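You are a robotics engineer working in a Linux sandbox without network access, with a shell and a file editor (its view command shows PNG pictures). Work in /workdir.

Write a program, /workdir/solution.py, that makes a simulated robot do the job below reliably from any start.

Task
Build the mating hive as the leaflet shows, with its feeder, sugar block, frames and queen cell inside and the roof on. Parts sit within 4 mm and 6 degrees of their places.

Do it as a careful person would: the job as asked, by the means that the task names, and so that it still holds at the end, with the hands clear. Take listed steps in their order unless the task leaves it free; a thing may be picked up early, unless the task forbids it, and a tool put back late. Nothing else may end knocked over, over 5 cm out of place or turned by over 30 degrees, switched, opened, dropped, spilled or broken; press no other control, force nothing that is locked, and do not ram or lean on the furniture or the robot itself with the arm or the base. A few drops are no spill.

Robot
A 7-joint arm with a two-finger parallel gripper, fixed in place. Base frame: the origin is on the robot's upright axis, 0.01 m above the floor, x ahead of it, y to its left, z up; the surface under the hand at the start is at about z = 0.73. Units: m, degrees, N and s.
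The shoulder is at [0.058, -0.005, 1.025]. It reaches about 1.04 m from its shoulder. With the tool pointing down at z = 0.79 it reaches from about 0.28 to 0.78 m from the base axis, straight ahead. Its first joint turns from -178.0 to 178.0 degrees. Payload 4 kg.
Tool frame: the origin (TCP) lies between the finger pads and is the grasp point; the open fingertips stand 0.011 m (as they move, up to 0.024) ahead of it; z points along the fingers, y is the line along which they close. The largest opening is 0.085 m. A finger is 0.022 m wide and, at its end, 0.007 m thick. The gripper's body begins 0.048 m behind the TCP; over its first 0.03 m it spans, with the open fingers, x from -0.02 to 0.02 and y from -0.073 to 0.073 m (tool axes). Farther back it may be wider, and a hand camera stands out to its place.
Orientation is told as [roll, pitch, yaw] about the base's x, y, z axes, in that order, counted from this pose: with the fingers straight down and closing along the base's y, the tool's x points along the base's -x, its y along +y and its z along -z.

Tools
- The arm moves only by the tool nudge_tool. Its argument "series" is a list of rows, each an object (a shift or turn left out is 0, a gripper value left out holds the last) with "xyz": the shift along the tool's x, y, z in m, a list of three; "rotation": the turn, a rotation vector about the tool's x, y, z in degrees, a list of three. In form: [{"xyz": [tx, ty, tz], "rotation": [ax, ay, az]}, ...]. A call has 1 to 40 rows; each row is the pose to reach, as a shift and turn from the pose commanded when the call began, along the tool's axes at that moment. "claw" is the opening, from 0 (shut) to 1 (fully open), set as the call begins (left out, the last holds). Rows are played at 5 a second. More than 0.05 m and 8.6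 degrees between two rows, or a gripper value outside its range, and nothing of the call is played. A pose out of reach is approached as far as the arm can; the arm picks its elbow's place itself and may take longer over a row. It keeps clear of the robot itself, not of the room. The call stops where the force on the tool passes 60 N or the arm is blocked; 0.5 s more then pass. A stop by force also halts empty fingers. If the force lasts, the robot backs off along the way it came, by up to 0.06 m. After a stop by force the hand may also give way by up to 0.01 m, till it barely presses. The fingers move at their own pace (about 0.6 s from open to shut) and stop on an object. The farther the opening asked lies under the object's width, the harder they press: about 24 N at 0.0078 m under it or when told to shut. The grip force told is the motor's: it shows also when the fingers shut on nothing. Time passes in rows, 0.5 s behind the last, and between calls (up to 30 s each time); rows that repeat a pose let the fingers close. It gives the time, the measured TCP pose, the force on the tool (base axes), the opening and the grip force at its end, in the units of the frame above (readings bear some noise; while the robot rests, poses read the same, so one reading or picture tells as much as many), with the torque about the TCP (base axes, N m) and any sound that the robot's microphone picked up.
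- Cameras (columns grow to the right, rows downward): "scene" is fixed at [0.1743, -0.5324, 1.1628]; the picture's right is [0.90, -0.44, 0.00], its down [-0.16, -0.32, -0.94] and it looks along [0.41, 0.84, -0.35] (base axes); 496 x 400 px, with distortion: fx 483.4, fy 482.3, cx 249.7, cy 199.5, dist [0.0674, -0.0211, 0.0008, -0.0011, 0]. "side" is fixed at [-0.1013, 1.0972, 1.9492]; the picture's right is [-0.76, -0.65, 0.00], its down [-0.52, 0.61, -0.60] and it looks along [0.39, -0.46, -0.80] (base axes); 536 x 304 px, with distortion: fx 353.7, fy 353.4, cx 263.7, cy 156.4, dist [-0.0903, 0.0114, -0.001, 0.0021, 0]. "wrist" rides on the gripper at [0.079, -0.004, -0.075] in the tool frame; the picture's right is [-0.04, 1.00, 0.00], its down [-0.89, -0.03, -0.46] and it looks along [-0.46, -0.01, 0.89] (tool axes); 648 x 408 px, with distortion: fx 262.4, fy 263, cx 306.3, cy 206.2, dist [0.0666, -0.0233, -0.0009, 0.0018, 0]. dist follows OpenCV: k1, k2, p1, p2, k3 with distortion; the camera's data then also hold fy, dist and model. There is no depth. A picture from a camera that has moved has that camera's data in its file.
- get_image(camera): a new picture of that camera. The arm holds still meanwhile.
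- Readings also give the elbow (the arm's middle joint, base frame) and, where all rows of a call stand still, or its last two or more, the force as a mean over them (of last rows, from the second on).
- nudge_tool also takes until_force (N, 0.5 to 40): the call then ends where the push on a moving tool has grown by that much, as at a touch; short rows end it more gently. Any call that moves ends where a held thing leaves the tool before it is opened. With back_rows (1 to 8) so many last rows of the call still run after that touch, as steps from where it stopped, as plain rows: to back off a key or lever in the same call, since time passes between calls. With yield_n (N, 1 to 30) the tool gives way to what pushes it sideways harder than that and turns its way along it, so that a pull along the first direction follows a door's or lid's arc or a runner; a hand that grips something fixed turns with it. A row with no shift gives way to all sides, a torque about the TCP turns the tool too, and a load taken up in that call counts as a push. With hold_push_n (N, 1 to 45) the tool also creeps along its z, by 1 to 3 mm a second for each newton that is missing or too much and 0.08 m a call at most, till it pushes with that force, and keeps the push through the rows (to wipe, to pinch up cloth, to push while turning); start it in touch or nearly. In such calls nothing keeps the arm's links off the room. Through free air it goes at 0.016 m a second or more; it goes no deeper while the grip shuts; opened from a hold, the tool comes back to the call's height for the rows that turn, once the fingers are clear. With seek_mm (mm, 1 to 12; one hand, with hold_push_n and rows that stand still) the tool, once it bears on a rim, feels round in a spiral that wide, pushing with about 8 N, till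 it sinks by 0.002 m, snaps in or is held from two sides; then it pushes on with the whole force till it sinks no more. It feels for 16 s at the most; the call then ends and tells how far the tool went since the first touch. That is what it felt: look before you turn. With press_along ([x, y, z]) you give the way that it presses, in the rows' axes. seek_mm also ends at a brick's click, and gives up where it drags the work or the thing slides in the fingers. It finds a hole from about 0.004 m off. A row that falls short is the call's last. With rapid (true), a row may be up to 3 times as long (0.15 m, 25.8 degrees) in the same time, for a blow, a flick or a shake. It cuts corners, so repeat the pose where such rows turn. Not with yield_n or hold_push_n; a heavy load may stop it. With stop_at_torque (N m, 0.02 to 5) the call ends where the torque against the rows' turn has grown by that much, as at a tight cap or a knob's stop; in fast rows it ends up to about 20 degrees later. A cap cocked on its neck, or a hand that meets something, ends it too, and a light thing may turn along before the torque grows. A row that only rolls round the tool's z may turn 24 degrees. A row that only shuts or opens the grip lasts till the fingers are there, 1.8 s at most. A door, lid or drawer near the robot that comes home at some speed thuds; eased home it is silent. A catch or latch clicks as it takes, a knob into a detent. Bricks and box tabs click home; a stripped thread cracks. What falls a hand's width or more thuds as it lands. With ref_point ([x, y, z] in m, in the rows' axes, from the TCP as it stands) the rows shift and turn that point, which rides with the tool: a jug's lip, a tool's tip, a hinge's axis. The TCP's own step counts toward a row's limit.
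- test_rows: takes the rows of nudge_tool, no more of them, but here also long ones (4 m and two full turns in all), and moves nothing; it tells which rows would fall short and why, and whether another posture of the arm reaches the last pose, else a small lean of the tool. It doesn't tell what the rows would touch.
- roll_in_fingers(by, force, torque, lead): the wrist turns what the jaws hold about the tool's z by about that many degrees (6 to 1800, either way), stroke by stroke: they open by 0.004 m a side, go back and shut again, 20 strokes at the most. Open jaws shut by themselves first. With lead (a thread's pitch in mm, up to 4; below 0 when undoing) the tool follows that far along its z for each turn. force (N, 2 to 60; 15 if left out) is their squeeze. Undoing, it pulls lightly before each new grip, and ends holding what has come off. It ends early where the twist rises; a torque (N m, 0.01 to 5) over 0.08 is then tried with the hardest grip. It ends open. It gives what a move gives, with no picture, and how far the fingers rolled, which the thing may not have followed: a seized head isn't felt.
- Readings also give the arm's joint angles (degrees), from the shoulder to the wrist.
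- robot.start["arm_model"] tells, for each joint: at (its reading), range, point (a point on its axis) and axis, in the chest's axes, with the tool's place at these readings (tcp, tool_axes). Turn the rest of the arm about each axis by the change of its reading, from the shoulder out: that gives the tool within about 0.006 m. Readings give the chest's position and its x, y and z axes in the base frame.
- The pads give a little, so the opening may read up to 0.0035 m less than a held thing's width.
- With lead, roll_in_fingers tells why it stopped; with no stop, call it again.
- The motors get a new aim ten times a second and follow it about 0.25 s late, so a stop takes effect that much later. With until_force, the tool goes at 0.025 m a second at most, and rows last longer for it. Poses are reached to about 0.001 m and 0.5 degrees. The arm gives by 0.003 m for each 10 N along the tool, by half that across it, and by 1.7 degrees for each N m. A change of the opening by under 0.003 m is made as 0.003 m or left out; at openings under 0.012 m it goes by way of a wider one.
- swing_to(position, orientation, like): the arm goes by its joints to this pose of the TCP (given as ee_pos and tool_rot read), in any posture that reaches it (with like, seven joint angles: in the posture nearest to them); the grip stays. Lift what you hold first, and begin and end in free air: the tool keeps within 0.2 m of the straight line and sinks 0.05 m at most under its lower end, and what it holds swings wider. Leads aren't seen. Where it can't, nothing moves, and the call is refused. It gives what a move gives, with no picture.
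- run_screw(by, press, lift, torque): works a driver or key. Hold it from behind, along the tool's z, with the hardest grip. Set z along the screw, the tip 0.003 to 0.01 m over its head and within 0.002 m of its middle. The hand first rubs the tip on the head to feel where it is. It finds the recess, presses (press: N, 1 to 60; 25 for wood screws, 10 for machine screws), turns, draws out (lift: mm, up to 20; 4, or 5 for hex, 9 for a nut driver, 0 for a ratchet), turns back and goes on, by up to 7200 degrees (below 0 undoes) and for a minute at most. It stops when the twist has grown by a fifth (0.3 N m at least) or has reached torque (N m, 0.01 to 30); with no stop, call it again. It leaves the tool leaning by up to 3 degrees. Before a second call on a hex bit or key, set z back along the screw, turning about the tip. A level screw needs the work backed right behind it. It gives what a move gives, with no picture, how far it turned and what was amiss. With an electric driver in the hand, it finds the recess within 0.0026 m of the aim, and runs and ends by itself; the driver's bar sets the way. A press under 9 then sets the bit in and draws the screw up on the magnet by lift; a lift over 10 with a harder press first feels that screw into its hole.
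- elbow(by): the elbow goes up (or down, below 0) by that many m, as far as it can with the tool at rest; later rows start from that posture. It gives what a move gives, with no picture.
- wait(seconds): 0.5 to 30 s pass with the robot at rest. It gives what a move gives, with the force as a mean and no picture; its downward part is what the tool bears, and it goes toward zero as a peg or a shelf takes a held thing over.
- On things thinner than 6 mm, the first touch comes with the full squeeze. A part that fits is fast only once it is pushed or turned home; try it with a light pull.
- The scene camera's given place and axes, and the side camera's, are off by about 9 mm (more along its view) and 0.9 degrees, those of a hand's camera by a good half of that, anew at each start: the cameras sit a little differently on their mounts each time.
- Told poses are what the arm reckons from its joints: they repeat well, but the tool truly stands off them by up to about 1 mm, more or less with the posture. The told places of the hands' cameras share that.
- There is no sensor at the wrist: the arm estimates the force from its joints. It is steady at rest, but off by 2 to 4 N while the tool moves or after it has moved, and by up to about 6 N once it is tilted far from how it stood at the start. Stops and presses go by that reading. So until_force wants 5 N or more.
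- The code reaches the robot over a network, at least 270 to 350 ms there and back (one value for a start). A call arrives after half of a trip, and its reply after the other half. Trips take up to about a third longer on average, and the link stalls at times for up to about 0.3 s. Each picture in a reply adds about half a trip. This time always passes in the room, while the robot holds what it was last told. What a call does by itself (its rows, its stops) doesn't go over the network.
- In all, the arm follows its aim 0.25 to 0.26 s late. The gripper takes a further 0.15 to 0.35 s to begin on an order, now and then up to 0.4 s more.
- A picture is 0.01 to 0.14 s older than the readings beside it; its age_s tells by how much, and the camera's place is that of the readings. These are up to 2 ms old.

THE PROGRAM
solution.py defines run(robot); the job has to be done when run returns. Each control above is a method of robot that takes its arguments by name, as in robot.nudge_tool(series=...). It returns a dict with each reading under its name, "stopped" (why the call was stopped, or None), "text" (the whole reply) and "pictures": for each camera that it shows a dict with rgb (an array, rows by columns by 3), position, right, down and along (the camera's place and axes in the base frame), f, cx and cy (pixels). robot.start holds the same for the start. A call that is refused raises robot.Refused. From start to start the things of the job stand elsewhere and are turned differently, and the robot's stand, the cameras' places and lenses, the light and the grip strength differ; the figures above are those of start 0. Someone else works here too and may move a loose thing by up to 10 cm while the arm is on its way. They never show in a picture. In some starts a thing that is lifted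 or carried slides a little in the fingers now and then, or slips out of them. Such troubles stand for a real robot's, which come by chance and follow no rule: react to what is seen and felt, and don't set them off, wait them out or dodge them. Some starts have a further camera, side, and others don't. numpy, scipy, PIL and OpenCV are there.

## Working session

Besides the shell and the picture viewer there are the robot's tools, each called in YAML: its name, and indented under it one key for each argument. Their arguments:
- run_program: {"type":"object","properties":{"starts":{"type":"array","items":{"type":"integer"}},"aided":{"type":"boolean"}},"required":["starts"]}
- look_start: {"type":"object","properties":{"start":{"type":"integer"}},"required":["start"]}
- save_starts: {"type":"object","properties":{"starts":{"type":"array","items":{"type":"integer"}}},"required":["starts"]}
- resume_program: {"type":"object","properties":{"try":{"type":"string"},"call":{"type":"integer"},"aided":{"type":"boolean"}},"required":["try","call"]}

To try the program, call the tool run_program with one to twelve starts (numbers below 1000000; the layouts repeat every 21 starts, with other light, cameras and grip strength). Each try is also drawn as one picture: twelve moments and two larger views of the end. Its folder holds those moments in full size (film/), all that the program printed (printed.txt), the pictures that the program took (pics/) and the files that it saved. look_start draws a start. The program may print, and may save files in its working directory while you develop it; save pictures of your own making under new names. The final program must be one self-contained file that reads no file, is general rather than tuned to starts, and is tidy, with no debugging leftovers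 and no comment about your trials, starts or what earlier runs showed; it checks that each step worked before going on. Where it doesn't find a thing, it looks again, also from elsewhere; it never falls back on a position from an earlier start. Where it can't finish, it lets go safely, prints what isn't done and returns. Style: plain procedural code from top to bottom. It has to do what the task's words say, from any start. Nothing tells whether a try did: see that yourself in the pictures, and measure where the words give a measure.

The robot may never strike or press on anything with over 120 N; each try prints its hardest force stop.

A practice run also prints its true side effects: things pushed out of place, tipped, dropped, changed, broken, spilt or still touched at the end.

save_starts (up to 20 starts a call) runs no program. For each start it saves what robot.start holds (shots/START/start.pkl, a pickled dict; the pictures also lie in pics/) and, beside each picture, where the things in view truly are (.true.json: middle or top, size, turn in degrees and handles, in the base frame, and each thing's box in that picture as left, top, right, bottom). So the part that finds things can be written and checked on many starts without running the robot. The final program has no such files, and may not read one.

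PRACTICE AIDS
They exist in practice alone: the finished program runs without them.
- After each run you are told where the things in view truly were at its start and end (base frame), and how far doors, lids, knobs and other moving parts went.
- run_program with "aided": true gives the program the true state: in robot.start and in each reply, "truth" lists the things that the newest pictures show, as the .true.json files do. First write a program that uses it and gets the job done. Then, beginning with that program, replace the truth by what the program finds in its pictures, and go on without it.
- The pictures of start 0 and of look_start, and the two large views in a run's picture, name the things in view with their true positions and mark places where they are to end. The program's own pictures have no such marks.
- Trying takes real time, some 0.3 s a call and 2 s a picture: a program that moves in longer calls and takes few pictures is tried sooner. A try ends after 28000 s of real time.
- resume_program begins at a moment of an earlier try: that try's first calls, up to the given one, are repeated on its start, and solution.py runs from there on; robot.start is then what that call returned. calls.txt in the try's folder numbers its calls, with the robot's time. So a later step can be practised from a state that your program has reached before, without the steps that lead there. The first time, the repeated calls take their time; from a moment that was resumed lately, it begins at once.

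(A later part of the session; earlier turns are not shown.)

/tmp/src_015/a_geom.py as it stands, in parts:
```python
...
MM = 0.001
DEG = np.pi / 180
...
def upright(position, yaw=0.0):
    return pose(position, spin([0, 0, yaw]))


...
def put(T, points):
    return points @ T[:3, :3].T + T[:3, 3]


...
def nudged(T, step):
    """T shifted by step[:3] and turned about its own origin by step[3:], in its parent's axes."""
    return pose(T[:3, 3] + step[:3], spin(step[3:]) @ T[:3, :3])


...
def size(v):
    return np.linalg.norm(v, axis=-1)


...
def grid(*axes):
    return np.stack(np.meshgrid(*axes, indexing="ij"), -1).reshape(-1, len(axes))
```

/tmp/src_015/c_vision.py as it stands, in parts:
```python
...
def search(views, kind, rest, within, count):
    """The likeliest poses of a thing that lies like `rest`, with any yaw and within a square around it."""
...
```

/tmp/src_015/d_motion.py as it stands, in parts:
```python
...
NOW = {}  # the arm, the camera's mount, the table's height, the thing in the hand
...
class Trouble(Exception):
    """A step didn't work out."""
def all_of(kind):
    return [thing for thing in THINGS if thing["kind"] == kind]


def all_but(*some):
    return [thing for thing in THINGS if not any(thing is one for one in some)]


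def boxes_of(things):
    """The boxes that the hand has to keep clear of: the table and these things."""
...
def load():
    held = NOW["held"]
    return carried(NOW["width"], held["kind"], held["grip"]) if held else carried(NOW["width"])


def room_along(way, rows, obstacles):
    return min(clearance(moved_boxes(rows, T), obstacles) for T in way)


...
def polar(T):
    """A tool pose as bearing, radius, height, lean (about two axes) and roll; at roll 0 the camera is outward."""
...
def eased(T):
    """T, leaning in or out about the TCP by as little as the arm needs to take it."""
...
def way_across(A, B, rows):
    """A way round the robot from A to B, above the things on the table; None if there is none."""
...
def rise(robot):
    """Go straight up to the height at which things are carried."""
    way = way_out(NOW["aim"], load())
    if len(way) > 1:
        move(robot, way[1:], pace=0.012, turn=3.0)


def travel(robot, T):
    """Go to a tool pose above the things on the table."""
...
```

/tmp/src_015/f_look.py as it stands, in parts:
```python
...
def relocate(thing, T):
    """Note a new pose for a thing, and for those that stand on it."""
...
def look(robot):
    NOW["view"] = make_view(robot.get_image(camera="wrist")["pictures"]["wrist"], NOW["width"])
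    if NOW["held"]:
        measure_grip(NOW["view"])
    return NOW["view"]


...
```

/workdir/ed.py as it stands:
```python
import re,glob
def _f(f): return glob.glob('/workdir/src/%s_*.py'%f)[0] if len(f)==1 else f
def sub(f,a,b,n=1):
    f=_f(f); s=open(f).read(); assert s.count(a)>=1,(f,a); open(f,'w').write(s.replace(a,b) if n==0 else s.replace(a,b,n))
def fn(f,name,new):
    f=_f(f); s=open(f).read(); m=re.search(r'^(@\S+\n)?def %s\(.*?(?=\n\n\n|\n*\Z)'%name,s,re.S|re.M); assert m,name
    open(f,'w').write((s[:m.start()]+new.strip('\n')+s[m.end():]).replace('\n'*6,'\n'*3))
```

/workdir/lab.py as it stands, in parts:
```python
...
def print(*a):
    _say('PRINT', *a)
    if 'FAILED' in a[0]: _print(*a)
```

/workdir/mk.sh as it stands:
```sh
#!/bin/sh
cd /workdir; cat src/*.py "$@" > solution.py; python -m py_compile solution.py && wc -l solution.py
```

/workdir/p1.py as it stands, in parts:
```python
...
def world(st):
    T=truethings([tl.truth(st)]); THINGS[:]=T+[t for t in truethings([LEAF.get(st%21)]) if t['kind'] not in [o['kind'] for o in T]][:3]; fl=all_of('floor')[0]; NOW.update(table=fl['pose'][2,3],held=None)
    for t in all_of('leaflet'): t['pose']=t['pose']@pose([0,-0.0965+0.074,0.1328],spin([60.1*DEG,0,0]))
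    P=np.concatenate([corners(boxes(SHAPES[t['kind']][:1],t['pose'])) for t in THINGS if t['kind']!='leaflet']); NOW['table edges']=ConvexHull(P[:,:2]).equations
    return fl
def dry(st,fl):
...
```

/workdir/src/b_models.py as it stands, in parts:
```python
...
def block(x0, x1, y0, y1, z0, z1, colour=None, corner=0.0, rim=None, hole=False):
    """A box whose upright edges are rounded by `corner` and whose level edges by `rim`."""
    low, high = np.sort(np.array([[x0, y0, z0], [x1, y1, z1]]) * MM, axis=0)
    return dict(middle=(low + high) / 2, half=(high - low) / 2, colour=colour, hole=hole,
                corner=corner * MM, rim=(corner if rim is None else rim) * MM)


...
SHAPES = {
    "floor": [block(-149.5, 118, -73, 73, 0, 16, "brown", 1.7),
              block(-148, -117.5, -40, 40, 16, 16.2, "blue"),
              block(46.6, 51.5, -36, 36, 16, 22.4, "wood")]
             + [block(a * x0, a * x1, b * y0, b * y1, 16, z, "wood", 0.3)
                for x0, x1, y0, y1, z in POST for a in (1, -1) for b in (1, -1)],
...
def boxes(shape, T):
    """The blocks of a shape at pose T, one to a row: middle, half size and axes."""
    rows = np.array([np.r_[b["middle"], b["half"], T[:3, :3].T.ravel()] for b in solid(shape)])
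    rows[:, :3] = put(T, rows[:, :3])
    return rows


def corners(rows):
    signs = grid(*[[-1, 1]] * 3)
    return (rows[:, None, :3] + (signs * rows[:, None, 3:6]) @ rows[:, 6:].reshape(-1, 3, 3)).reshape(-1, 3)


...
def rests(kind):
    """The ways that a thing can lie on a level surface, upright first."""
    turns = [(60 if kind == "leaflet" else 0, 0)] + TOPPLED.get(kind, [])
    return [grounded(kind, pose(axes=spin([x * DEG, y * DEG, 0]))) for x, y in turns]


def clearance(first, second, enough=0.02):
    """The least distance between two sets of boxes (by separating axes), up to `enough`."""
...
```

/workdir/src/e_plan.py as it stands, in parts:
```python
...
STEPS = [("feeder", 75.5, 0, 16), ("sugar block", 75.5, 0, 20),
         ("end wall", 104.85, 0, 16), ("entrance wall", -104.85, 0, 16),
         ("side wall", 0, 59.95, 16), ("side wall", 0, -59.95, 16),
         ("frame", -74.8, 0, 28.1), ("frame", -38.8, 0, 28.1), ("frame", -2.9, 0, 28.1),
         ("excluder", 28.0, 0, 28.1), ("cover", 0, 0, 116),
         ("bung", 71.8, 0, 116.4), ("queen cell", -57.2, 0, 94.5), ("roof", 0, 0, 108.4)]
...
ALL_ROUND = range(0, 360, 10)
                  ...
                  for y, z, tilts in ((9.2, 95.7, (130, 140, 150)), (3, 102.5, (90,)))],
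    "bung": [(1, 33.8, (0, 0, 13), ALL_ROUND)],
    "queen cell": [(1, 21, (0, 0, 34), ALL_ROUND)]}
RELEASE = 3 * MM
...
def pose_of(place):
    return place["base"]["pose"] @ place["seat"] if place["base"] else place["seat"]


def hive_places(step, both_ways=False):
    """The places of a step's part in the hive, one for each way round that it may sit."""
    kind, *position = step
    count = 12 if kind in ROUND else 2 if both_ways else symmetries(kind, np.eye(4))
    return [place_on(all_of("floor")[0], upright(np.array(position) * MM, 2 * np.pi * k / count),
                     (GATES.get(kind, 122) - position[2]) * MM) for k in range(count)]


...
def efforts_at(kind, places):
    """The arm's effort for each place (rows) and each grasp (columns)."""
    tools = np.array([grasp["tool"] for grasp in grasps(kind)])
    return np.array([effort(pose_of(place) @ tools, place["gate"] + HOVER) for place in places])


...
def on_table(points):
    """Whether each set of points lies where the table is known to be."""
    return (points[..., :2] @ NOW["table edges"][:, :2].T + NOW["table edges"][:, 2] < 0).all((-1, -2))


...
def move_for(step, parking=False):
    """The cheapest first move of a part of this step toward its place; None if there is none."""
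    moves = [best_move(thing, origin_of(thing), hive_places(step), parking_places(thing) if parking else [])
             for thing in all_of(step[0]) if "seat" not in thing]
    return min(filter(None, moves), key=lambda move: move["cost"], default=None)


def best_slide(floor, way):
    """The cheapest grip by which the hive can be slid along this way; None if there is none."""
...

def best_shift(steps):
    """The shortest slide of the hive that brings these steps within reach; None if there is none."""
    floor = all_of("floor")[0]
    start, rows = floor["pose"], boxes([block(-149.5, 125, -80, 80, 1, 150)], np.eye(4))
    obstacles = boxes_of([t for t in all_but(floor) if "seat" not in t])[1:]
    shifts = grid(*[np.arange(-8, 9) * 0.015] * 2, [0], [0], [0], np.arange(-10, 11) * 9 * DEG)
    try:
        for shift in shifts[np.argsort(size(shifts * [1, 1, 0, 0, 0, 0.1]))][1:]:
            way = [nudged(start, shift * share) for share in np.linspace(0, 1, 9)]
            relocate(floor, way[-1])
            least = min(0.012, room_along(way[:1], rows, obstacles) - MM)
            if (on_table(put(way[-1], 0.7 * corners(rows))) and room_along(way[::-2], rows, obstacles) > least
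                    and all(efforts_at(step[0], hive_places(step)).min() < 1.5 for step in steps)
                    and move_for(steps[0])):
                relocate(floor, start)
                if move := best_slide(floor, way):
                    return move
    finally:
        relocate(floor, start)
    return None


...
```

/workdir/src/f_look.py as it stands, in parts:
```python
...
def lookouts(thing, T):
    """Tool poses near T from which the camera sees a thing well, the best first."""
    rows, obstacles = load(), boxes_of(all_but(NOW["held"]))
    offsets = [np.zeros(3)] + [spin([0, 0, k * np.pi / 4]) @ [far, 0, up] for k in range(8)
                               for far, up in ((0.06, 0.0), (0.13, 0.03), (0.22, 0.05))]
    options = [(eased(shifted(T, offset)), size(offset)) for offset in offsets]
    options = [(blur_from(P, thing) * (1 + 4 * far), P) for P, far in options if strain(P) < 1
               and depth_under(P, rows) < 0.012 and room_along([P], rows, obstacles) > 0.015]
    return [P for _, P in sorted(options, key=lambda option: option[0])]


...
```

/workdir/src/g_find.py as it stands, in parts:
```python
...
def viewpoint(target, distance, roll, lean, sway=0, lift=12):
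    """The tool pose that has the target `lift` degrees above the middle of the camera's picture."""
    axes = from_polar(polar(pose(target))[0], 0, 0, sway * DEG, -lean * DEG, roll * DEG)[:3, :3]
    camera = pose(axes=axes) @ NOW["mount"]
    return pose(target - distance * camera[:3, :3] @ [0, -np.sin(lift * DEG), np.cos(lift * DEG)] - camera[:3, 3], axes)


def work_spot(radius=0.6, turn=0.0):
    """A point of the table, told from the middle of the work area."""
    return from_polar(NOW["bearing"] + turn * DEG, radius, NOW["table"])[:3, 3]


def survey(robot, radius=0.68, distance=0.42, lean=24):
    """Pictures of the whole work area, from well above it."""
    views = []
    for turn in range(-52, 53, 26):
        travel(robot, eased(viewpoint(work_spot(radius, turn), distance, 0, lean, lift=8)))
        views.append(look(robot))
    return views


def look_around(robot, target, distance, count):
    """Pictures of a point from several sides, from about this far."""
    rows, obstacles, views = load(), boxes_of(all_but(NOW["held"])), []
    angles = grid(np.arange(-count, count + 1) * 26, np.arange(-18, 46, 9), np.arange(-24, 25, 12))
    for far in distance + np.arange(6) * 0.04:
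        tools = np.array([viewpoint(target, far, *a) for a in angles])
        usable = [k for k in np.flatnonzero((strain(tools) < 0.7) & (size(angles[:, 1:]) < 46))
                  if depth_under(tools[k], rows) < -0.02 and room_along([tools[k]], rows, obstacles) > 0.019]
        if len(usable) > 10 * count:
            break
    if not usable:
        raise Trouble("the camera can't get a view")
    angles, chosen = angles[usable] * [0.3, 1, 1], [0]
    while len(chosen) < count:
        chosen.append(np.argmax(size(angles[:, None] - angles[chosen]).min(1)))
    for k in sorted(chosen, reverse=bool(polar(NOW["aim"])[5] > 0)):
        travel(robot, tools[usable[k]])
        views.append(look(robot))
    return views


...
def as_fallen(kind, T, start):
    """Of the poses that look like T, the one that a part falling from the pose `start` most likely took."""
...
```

View /workdir/v/a.png

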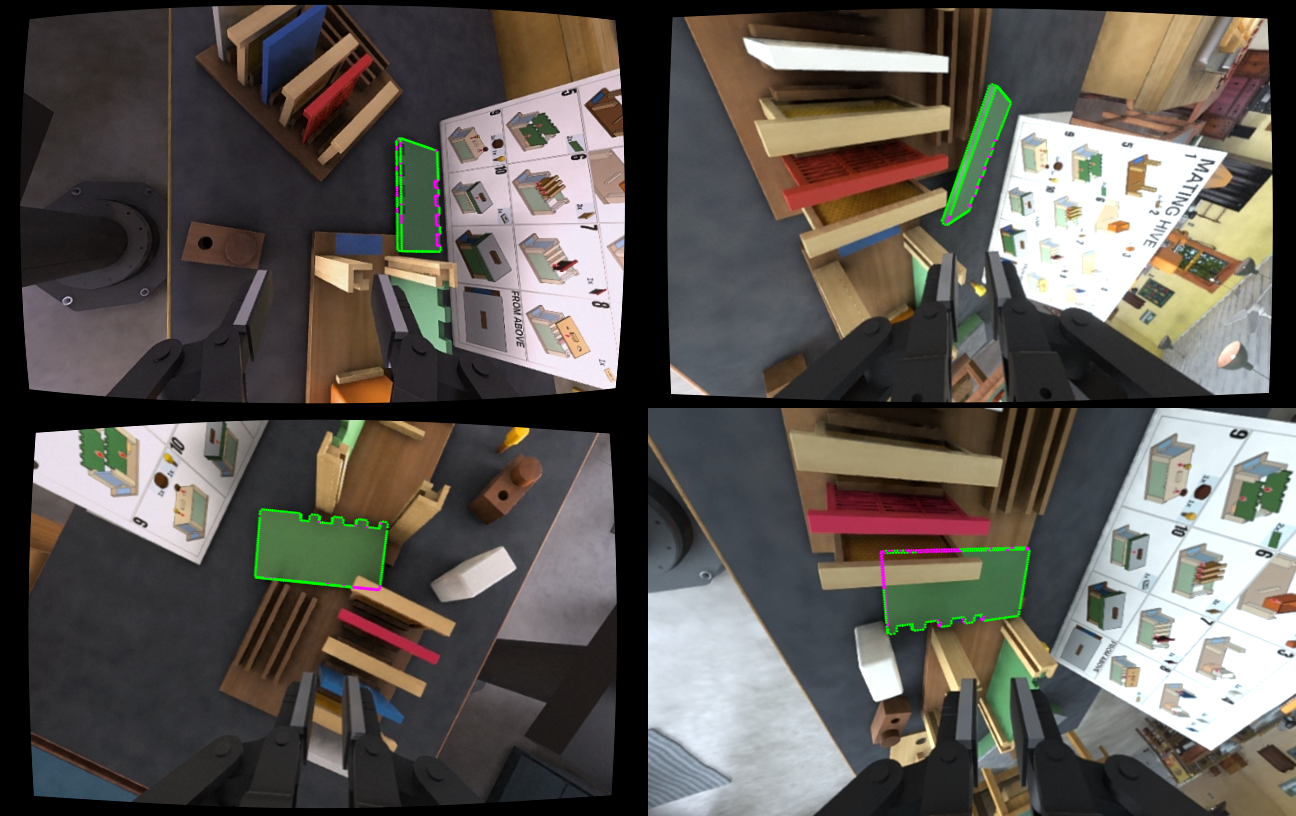

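```bash
cd /workdir && python - <<'E'
import pickle,numpy as np
L=pickle.load(open('runs/016_start72/log.pkl','rb'))
for k in range(434,441):
    n,kw,r,x=L[k]; s=kw.get('series')
    print(k,n,{a:b for a,b in kw.items() if a!='series'},s and (len(s),np.round(s[-1]['xyz'],4)),r['t'],r['ee_pos'],r['tool_rot'],r['wrist_force'],r['gripper_width'],r['grasp_force'],r['stopped'])
print(L[438][2]['text'][:700])
E
sed -n 222,232p runs/016_start72/trace.txt | cut -c1-170; ls runs/016_start72/pics | sed -n 136,146p
```

```text
434 nudge_tool {'until_force': 7} (3, array([-0.0001,  0.0032,  0.0013])) 1119.7 [0.6817, -0.0005, 0.9296] [-0.7, 4.9, -77.9] [1.1, 0.3, -3.5] 0.0202 31.5 None
 404 1050.3   neighbour feeder 0.15/75/0.31 [-0.0  0.5 -2.4 -1.5  0.0  0.0] pic 128
 412 1070.2  guesses feeder 0.91 0.91 0.91L 0.91L 0.84
 412 1070.2 SOUGHT feeder 0.98/136/0.99 [ 19.1  64.2   0.1 171.0  56.1  -0.1] tilt 90  true [(array([ 0.3,  1.3, -0.1]), 90)] pic 131
 412 1070.2 PRINT roof: something had been moved; trying again
 412 1070.2 PLAN ('roof', 0, 0, 108.4) cost 0.4 width 20.2 tilt 5  q [ 10.2  52.5  27.8  34.7  -9.4  87.5 -80.4]
 415 1079.0   confirm roof 0.99/193/0.99 [-0.1 -0.0  0.0 -0.0 -0.1 -0.0] pic 132
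 418 1085.6   track roof 0.99/234/1.00 [-0.2 -0.1 -0.5  0.0 -0.0  0.0] pic 133
 420 1092.0  closed 20.2 of 20.2 F [ 1.1 -1.0  0.7]
 421 1092.0   gripped roof 0.99/156/1.00 [ 0.2  0.4 -0.5  0.1  0.0  0.0] pic 134
 424 1101.1   grip 199 0.78 0.78 0.78  pic 135
 424 1101.1   confirm floor 0.86/212/0.96 [ 0.5 -1.0  0.1 -0.4 -0.0 -0.1] pic 135
232_wrist.png
235_wrist.json
235_wrist.png
238_wrist.json
238_wrist.png
246_wrist.json
246_wrist.png
248_wrist.json
248_wrist.png
253_wrist.json
253_wrist.pngTraceback (most recent call last):
  File "<stdin>", line 5, in <module>
KeyError: 't'
```

```bash
cd /workdir && python - <<'E'
import pickle,numpy as np
L=pickle.load(open('runs/016_start72/log.pkl','rb'))
for k in range(434,441):
    n,kw,r,x=L[k]; s=kw.get('series')
    if s: print(k,n,{a:b for a,b in kw.items() if a!='series'},s and (len(s),np.round(s[-1]['xyz'],4)),r['t'],r['ee_pos'],r['tool_rot'],r['wrist_force'],r['gripper_width'],r['joint angles'],r['elbow'])
print(L[438][2]['text'][:500])
E
ls runs/016_start72/film
```

```text
434 nudge_tool {'until_force': 7} (3, array([-0.0001,  0.0032,  0.0013])) 1119.7 [0.6817, -0.0005, 0.9296] [-0.7, 4.9, -77.9] [1.1, 0.3, -3.5] 0.0202 [-5.3, 50.4, -7.5, 50.3, 1.2, 81.3, 102.3] [0.382, -0.0351, 1.2938]
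436 nudge_tool {'until_force': 7} (7, array([-0.001 , -0.    ,  0.0097])) 1122.6 [0.6819, 0.0002, 0.923] [-0.4, 4.9, -77.9] [0.0, -0.7, 2.3] 0.0202 [-5.3, 50.4, -7.6, 51.6, 1.2, 79.7, 102.3] [0.382, -0.0351, 1.2938]
438 nudge_tool {'claw': 0.30823529411764705} (1, array([0., 0., 0.])) 1125.4 [0.6872, 0.0034, 0.9258] [0.5, 4.8, -77.7] [2.0, 0.4, -0.8] 0.0248 [-5.1, 50.4, -7.7, 51.0, 1.2, 79.4, 102.2] [0.382, -0.0338, 1.2941]
439 nudge_tool {} (6, array([ 0.0038,  0.0004, -0.0447])) 1127.4 [0.6856, 0.002, 0.9715] [0.4, 4.7, -77.9] [1.3, 0.3, -1.5] 0.0245 [-5.0, 49.1, -7.8, 45.2, 1.2, 86.6, 101.9] [0.3759, -0.033, 1.301]
440 nudge_tool {} (10, array([-0.0719, -0.0904, -0.0362])) 1130.3 [0.6126, -0.0908, 1.0007] [7.3, 35.4, -125.6] [0.2, -0.6, -1.6] 0.0245 [-36.6, 28.0, -14.3, 90.9, -34.2, 51.7, 96.1] [0.214, -0.122, 1.397]
t: 1125.4
ee_pos: [0.6872, 0.0034, 0.9258]
tool_rot: [0.5, 4.8, -77.7]
wrist_force: [2.0, 0.4, -0.8]
mean force: [1.97, -0.41, 1.16]
moment: [0.23, -0.13, -0.15]
gripper_width: 0.0248
grasp_force: 1.9
joint angles: [-5.1, 50.4, -7.7, 51.0, 1.2, 79.4, 102.2]
elbow: [0.382, -0.0338, 1.2941]
joints allow a turn about the tool's z of: [300.0, -80.0]
chest position: [0.0002, -0.0, 1.0247]
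chest axes: [[1.0, 0.0, -0.0001], [0.0, 1.0, 0.0], [0.0001, 0.0, 1.0]]
stops so far: 1, the hardest at 60 N
stopp
00_0s.png
01_44s.png
02_81s.png
03_136s.png
04_185s.png
05_251s.png
06_349s.png
07_480s.png
08_594s.png
09_747s.png
10_1034s.png
11_1207s.png
```

View /workdir/runs/016_start72/pics/437_wrist.png

```text
The path /workdir/runs/016_start72/pics/437_wrist.png does not exist. Please provide a valid path.
```

```bash
cd /workdir && python - <<'E'
from ed import *
fn('e','best_shift','''
def free_slides(floor, steps):
    """Free ways for the hive to where the arm reaches the places of these steps, the shortest first."""
    start, rows = floor["pose"], boxes([block(-149.5, 125, -80, 80, 1, 150)], np.eye(4))
    obstacles = boxes_of([t for t in all_but(floor) if "seat" not in t])[1:]
    least = min(0.012, room_along([start], rows, obstacles) - MM)
    shifts = grid(*[np.arange(-8, 9) * 0.015] * 2, [0], [0], [0], np.arange(-10, 11) * 9 * DEG)
    for shift in shifts[np.argsort(size(shifts * [1, 1, 0, 0, 0, 0.1]))][1:]:
        way = [nudged(start, shift * share) for share in np.linspace(0, 1, 9)]
        relocate(floor, way[-1])
        if (on_table(put(way[-1], 0.7 * corners(rows))) and room_along(way[::-2], rows, obstacles) > least
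                and all(efforts_at(step[0], hive_places(step)).min() < 1.5 for step in steps)):
            yield way


def best_shift(steps):
    """The shortest slide of the hive that makes the first of these steps possible; None if there is none."""
    floor = all_of("floor")[0]
    start = floor["pose"]
    try:
        for way in itertools.islice(free_slides(floor, steps), 150):
            if move_for(steps[0]):
                relocate(floor, start)
                if move := best_slide(floor, way):
                    return move
    finally:
        relocate(floor, start)
    return None
''')
sub('e','''    "bung": [(1, 33.8, (0, 0, 13), ALL_ROUND)],''','''    "bung": [(1, 33.8, (0, 0, z), ALL_ROUND) for z in (13, 7)],''')
E
sed -i 's/^    return fl$/    NOW["skyline"]=NOW["table"]+0.14\n    return fl/' p1.py
cat > p5.py <<'E'
import sys; A=sys.argv[1:]; __name__='x'
exec(open('p1.py').read())
rng=np.random.default_rng(int(A[0]))
for st in map(int,A[1:]):
  out=[]
  for n,kind,r in ((11,'bung',1),(11,'bung',2),(12,'queen cell',1),(12,'queen cell',2)):
    fl=world(st); t0=time.time()
    if not all_of(kind): continue
    t=all_of(kind)[0]
    for step in STEPS[:n]:
        f=[f for f in all_of(step[0]) if 'seat' not in f]
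        if f: f=f[0]; P=hive_places(step)[0]; f['seat']=P['seat']; f['pose']=pose_of(P)
    for _ in range(300):
        T=upright(np.r_[t['pose'][:2,3]+rng.normal(size=2)*0.05,NOW['table']],rng.uniform(0,6.28))@rests(kind)[r]
        if clearance(boxes(SHAPES[kind],T),boxes_of(all_but(t))[1:])>0.003: break
    t['pose']=T; s=kind[:4]+str(r)
    for k in range(6):
        m=move_for(STEPS[n],True)
        if not m: s+=' XXX'; break
        t['pose']=as_fallen(kind,pose_of(m['place']),None); s+=' %.0f'%m['cost']
        if not m['parking']: break
    out.append(s+' (%.0fs)'%(time.time()-t0))
  print(st,' | '.join(out),flush=True)
E
(timeout 500 python p5.py 0 0 1 2 3 4 5 6 > /tmp/a.txt 2>&1 &) ; timeout 500 python p1.py 7 11 8 5 2>&1 | tail; sleep 60; cat /tmp/a.txt
```

```text
7 L side 39/30* Pf 18/0 Pf 6/15* | side 8/35 | roof 2/10* 2s
11 L entr 1/5* PSLIDE by floor [-15.   0.  36.] 11/40 | side 10/5* | side XXX | fram 7/30 | cove 0/5* | roof 7/40* 6s
8 L feed 9/10 | side 7/15* | side 8/25* 3s
5 L suga 22/45 Pt 2/10 | side 8/20* | side 9/30* | cove 15/0 Pt 1/10 | roof 8/45* 3s
```

```bash
cd /workdir && python - <<'E'
import re
from ed import *
old=open('/tmp/src_015/e_plan.py').read()
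m=re.search(r'^def best_shift\(.*?(?=\n\n\n)',old,re.S|re.M)
fn('e','free_slides','')
fn('e','best_shift',m[0])
E
diff /tmp/src_015/e_plan.py src/e_plan.py | grep -c . ; grep -n -B4 -A3 "def best_shift" src/e_plan.py;  timeout 500 python p1.py 11 2>&1 | tail; sleep 100; cat /tmp/a.txt
```

```text
48
226-            moves.append(dict(move, way=way))
227-    return min(moves, key=lambda move: move["cost"], default=None)
228-
229-
230:def best_shift(steps):
231-    """The shortest slide of the hive that brings these steps within reach; None if there is none."""
232-    floor = all_of("floor")[0]
233-    start, rows = floor["pose"], boxes([block(-149.5, 125, -80, 80, 1, 150)], np.eye(4))
11 L entr 1/5* PSLIDE by floor [-15.   0.  36.] 11/40 | side 10/5* | side 0/0 PSLIDE by side wall [-60. -75. -27.] 10/15* | roof 7/40* 12s
0 bung1 41 7 (9s) | bung2 86 45 8 (42s) | quee1 40 9 (17s) | quee2 XXX (38s)
1 bung1 9 (2s) | bung2 84 45 8 (25s) | quee1 42 9 (15s) | quee2 XXX (39s)
```

```bash
cd /workdir && python - <<'E'
from ed import *
sub('e','''    "queen cell": [(1, 21, (0, 0, 34), ALL_ROUND)]}''','''    "queen cell": [(1, 21, (0, 0, z), ALL_ROUND) for z in (34, 29)]}''')
sub('g','''def survey(robot, radius=0.68, distance=0.42, lean=24):
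    """Pictures of the whole work area, from well above it."""
    views = []
    for turn in range(-52, 53, 26):
        travel(robot, eased(viewpoint(work_spot(radius, turn), distance, 0, lean, lift=8)))
        views.append(look(robot))
    return views
''','''def look_from(robot, tools):
    """Pictures from those of these tool poses to which the way is free."""
    views = []
    for T in tools:
        rise(robot)
        if way_across(NOW["aim"], T, load()):
            travel(robot, T)
            views.append(look(robot))
    return views or [look(robot)]


def survey(robot, radius=0.68, distance=0.42, lean=24):
    """Pictures of the whole work area, from well above it."""
    return look_from(robot, [eased(viewpoint(work_spot(radius, turn), distance, 0, lean, lift=8))
                             for turn in range(-52, 53, 26)])
''')
sub('g','''    rows, obstacles, views = load(), boxes_of(all_but(NOW["held"])), []
    angles = grid''','''    rows, obstacles = load(), boxes_of(all_but(NOW["held"]))
    angles = grid''')
sub('g','''    if not usable:
        raise Trouble("the camera can't get a view")
''','''    if not usable:
        return survey(robot)
''')
sub('g','''    for k in sorted(chosen, reverse=bool(polar(NOW["aim"])[5] > 0)):
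        travel(robot, tools[usable[k]])
        views.append(look(robot))
    return views
''','''    return look_from(robot, [tools[usable[k]] for k in sorted(chosen, reverse=bool(polar(NOW["aim"])[5] > 0))])
''')
E
./mk.sh dev.py; cat /tmp/a.txt; cat src/c_vision.py | head -150
```

```text
1843 solution.py
0 bung1 41 7 (9s) | bung2 86 45 8 (42s) | quee1 40 9 (17s) | quee2 XXX (38s)
1 bung1 9 (2s) | bung2 84 45 8 (25s) | quee1 42 9 (15s) | quee2 XXX (39s)


# ---------------------------------------------------------------- edges of the shapes

OUTLINES = {}


def block_edges(b):
    """Points along a block's edges, one to a row: point, direction, both faces' normals, rounding."""
    rows, axes, half, side = [], np.eye(3), b["half"], -1 if b["hole"] else 1
    for along in range(2 if b["hole"] else 3):
        i, j = [k for k in range(3) if k != along]
        rounding, cut = (b["corner"], b["rim"]) if along == 2 else (b["rim"], b["corner"])
        count = int(2 * (half[along] - cut) / (3 * MM))
        for t, p, q in grid((np.arange(count) + 0.5) / max(count, 1) * 2 - 1, [1, -1], [1, -1]):
            point = axes[along] * t * (half[along] - cut) + p * half[i] * axes[i] + q * half[j] * axes[j]
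            rows.append(np.r_[point, axes[along], side * p * axes[i], q * axes[j], rounding])
    count = int(b["corner"] * np.pi / 2 / (1.5 * MM))
    for t, q in grid((np.arange(4 * count * (count > 1)) + 0.5) / max(count, 1) * np.pi / 2, [1, -1]):
        out = np.array([np.cos(t), np.sin(t), 0])
        point = np.sign(out) * (half - b["corner"]) + out * b["corner"] + q * half[2] * UP
        rows.append(np.r_[point, np.cross(UP, out), side * out, q * UP, b["rim"]])
    rows = np.array(rows)
    rows[:, :3] += b["middle"]
    return rows[rows[:, 11] > 0] if b["hole"] else rows


def inside(shape, points):
    hit = np.zeros(len(points), bool)
    for b in solid(shape):
        out, corner = np.abs(points - b["middle"]) - b["half"], b["corner"] * (b["corner"] > 2 * MM)
        hit |= (out < 1e-9).all(1) & (size(np.maximum(out[:, :2] + corner, 0)) <= corner + 1e-9)
    return hit


def outline(kind):
    if kind not in OUTLINES:
        OUTLINES[kind] = shape_edges(SHAPES[kind])
    return OUTLINES[kind]


def shape_edges(shape):
    """The edges of a whole shape: the outer ones, and the inner ones where one block stands on another."""
    parts = [block_edges(b) for b in shape]
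    owner = np.repeat(np.arange(len(shape)), [len(p) for p in parts])
    point, along, a, b, rounding = np.split(np.concatenate(parts), [3, 6, 9, 12], axis=1)
    both, beside, beyond = (inside(shape, point + 0.1 * MM * way) for way in (a + b, a - b, b - a))
    hole = np.array([s["hole"] for s in shape])[owner]
    inner = both & beyond & ~beside & ~hole
    keep = inner | hole | ~(both | beside | beyond)
    b[inner], rounding[inner] = -b[inner], 0
    colour = np.array([s["colour"] or "" for s in shape])[owner]
    edges = dict(point=point, along=along, a=a, b=b, rounding=rounding, inner=inner, colour=colour)
    return {name: values[keep] for name, values in edges.items()}


def top_edges(edges, T):
    """Which edges bound a coloured face that looks up, and the way out of that face at each."""
    a, b = edges["a"] @ T[:3, :3].T, edges["b"] @ T[:3, :3].T
    top = (np.maximum(a[:, 2], b[:, 2]) > 0.4) & ~edges["inner"] & (edges["colour"] != "")
    return top, np.where(a[:, 2:] > b[:, 2:], b, a)


def hidden(shape, T, eye, points):
    """Which of these points a shape at pose T hides from the eye."""
    eye, points, hit = put(inv(T), eye), put(inv(T), points), np.zeros(len(points), bool)
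    slope = 1 / (eye - points + 1e-12)
    for b in solid(shape):
        half = b["half"] - 0.3 * (b["rim"] + b["corner"] * (1 - UP))
        first, second = (b["middle"] - half - points) * slope, (b["middle"] + half - points) * slope
        enter, leave = np.minimum(first, second).max(1), np.maximum(first, second).min(1)
        hit |= (enter < leave) & (leave > 0) & (enter < 1)
    return hit


# ---------------------------------------------------------------- edges in a picture

WAYS = 12
COLOURS = {  # ranges of hue, saturation and value
    "wood": (10, 62, 0.08, 0.68, 0.24, 1), "brown": (8, 55, 0.25, 0.8, 0.07, 0.75),
    "brick": (-5, 40, 0.25, 0.78, 0.18, 0.75), "orange": (10, 43, 0.5, 1, 0.3, 1),
    "yellow": (36, 70, 0.35, 1, 0.5, 1), "green": (90, 165, 0.14, 1, 0.12, 1),
    "blue": (195, 245, 0.22, 1, 0.2, 1), "red": (-20, 17, 0.5, 1, 0.25, 1),
    "white": (-60, 300, 0, 0.25, 0.5, 1), "grey": (-60, 300, 0, 0.25, 0.25, 0.9)}


def camera_pose(shot):
    axes = np.array([shot["right"], shot["down"], shot["along"]], float).T
    return pose(shot["position"], Rotation.from_matrix(axes).as_matrix())


def picture_edges(image, valid):
    """Edge points to a fraction of a pixel, with the angle of each one's normal."""
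    smooth = cv2.GaussianBlur(image, (0, 0), 0.6)
    dx, dy = (cv2.Scharr(smooth, cv2.CV_32F, k, 1 - k) / 32 for k in (1, 0))
    xx, yy, xy = dot(dx, dx), dot(dy, dy), dot(dx, dy)
    strength = np.sqrt((xx + yy + np.hypot(xx - yy, 2 * xy)) / 2)
    cosine, sine = (cv2.GaussianBlur(m, (0, 0), 1.0) for m in (xx - yy, 2 * xy))
    least = np.maximum(0.2 * cv2.dilate(strength, np.ones((5, 5))),
                       np.maximum(2.5 + 0.02 * smooth.mean(2), 2.5 * np.percentile(strength, 30)))
    v, u = np.nonzero(valid & (strength > least))
    du = (cosine[v, u] > 0).astype(int)
    before, here, after = (strength[v + k * (1 - du), u + k * du] for k in (-1, 0, 1))
    shift = 0.5 * (before - after) / np.minimum(before - 2 * here + after, -1e-6)
    peak = (here >= before) & (here > after)
    return (np.c_[u + shift * du, v + shift * (1 - du)][peak],
            np.arctan2(sine[v, u], cosine[v, u])[peak] / 2 % np.pi)


def colour_maps(image):
    hsv = cv2.cvtColor(np.clip(image / 255, 0, 1), cv2.COLOR_RGB2HSV)
    hsv[..., 0] = (hsv[..., 0] + 60) % 360 - 60
    return {name: cv2.inRange(hsv, limits[::2], limits[1::2]) > 0 for name, limits in COLOURS.items()}


def edge_keys(pixels, angles):
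    return np.c_[pixels, 2 * np.cos(2 * angles), 2 * np.sin(2 * angles)]


def make_view(shot, width):
    """A picture of the hand's camera without its distortion, with its edges and the distances to them."""
    rows, columns = shot["rgb"].shape[:2]
    lens = np.array([[shot["f"], 0, shot["cx"] - 0.5], [0, shot.get("fy", shot["f"]), shot["cy"] - 0.5], [0, 0, 1]])
    maps = cv2.initUndistortRectifyMap(lens, np.array(shot.get("dist", [0] * 5), float), None, lens,
                                       (columns, rows), cv2.CV_32FC1)
    image = cv2.remap(shot["rgb"].astype(np.float32), *maps, cv2.INTER_CUBIC, borderMode=cv2.BORDER_REPLICATE)
    valid = cv2.erode(cv2.remap(np.ones((rows, columns), np.uint8), *maps, cv2.INTER_NEAREST),
                      np.ones((7, 7)), borderValue=0) > 0
    pixels, angles = picture_edges(image, valid)
    distance = np.empty((WAYS, rows, columns), np.uint8)
    for k in range(WAYS):
        u, v = np.rint(pixels[np.cos(2 * (angles - np.pi * k / WAYS)) > np.cos(1.8 * np.pi / WAYS)]).astype(int).T
        free = np.ones((rows, columns), np.uint8)
        free[v, u] = 0
        distance[k] = np.minimum(8 * cv2.distanceTransform(free, cv2.DIST_L2, 5), 255)
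    return dict(told=camera_pose(shot), width=width, lens=lens, valid=valid, pixels=pixels, angles=angles,
                tree=cKDTree(edge_keys(pixels, angles)), distance=distance, colours=colour_maps(image))


def eye_of(view):
    return view["told"] @ NOW["eye fix"]


def tool_of(view):
    return view["told"] @ inv(NOW["mount"])


def project(view, points):
    seen = put(inv(eye_of(view)), points) @ view["lens"].T
    return seen[:, :2] / np.maximum(seen[:, 2:], 1e-6)
```

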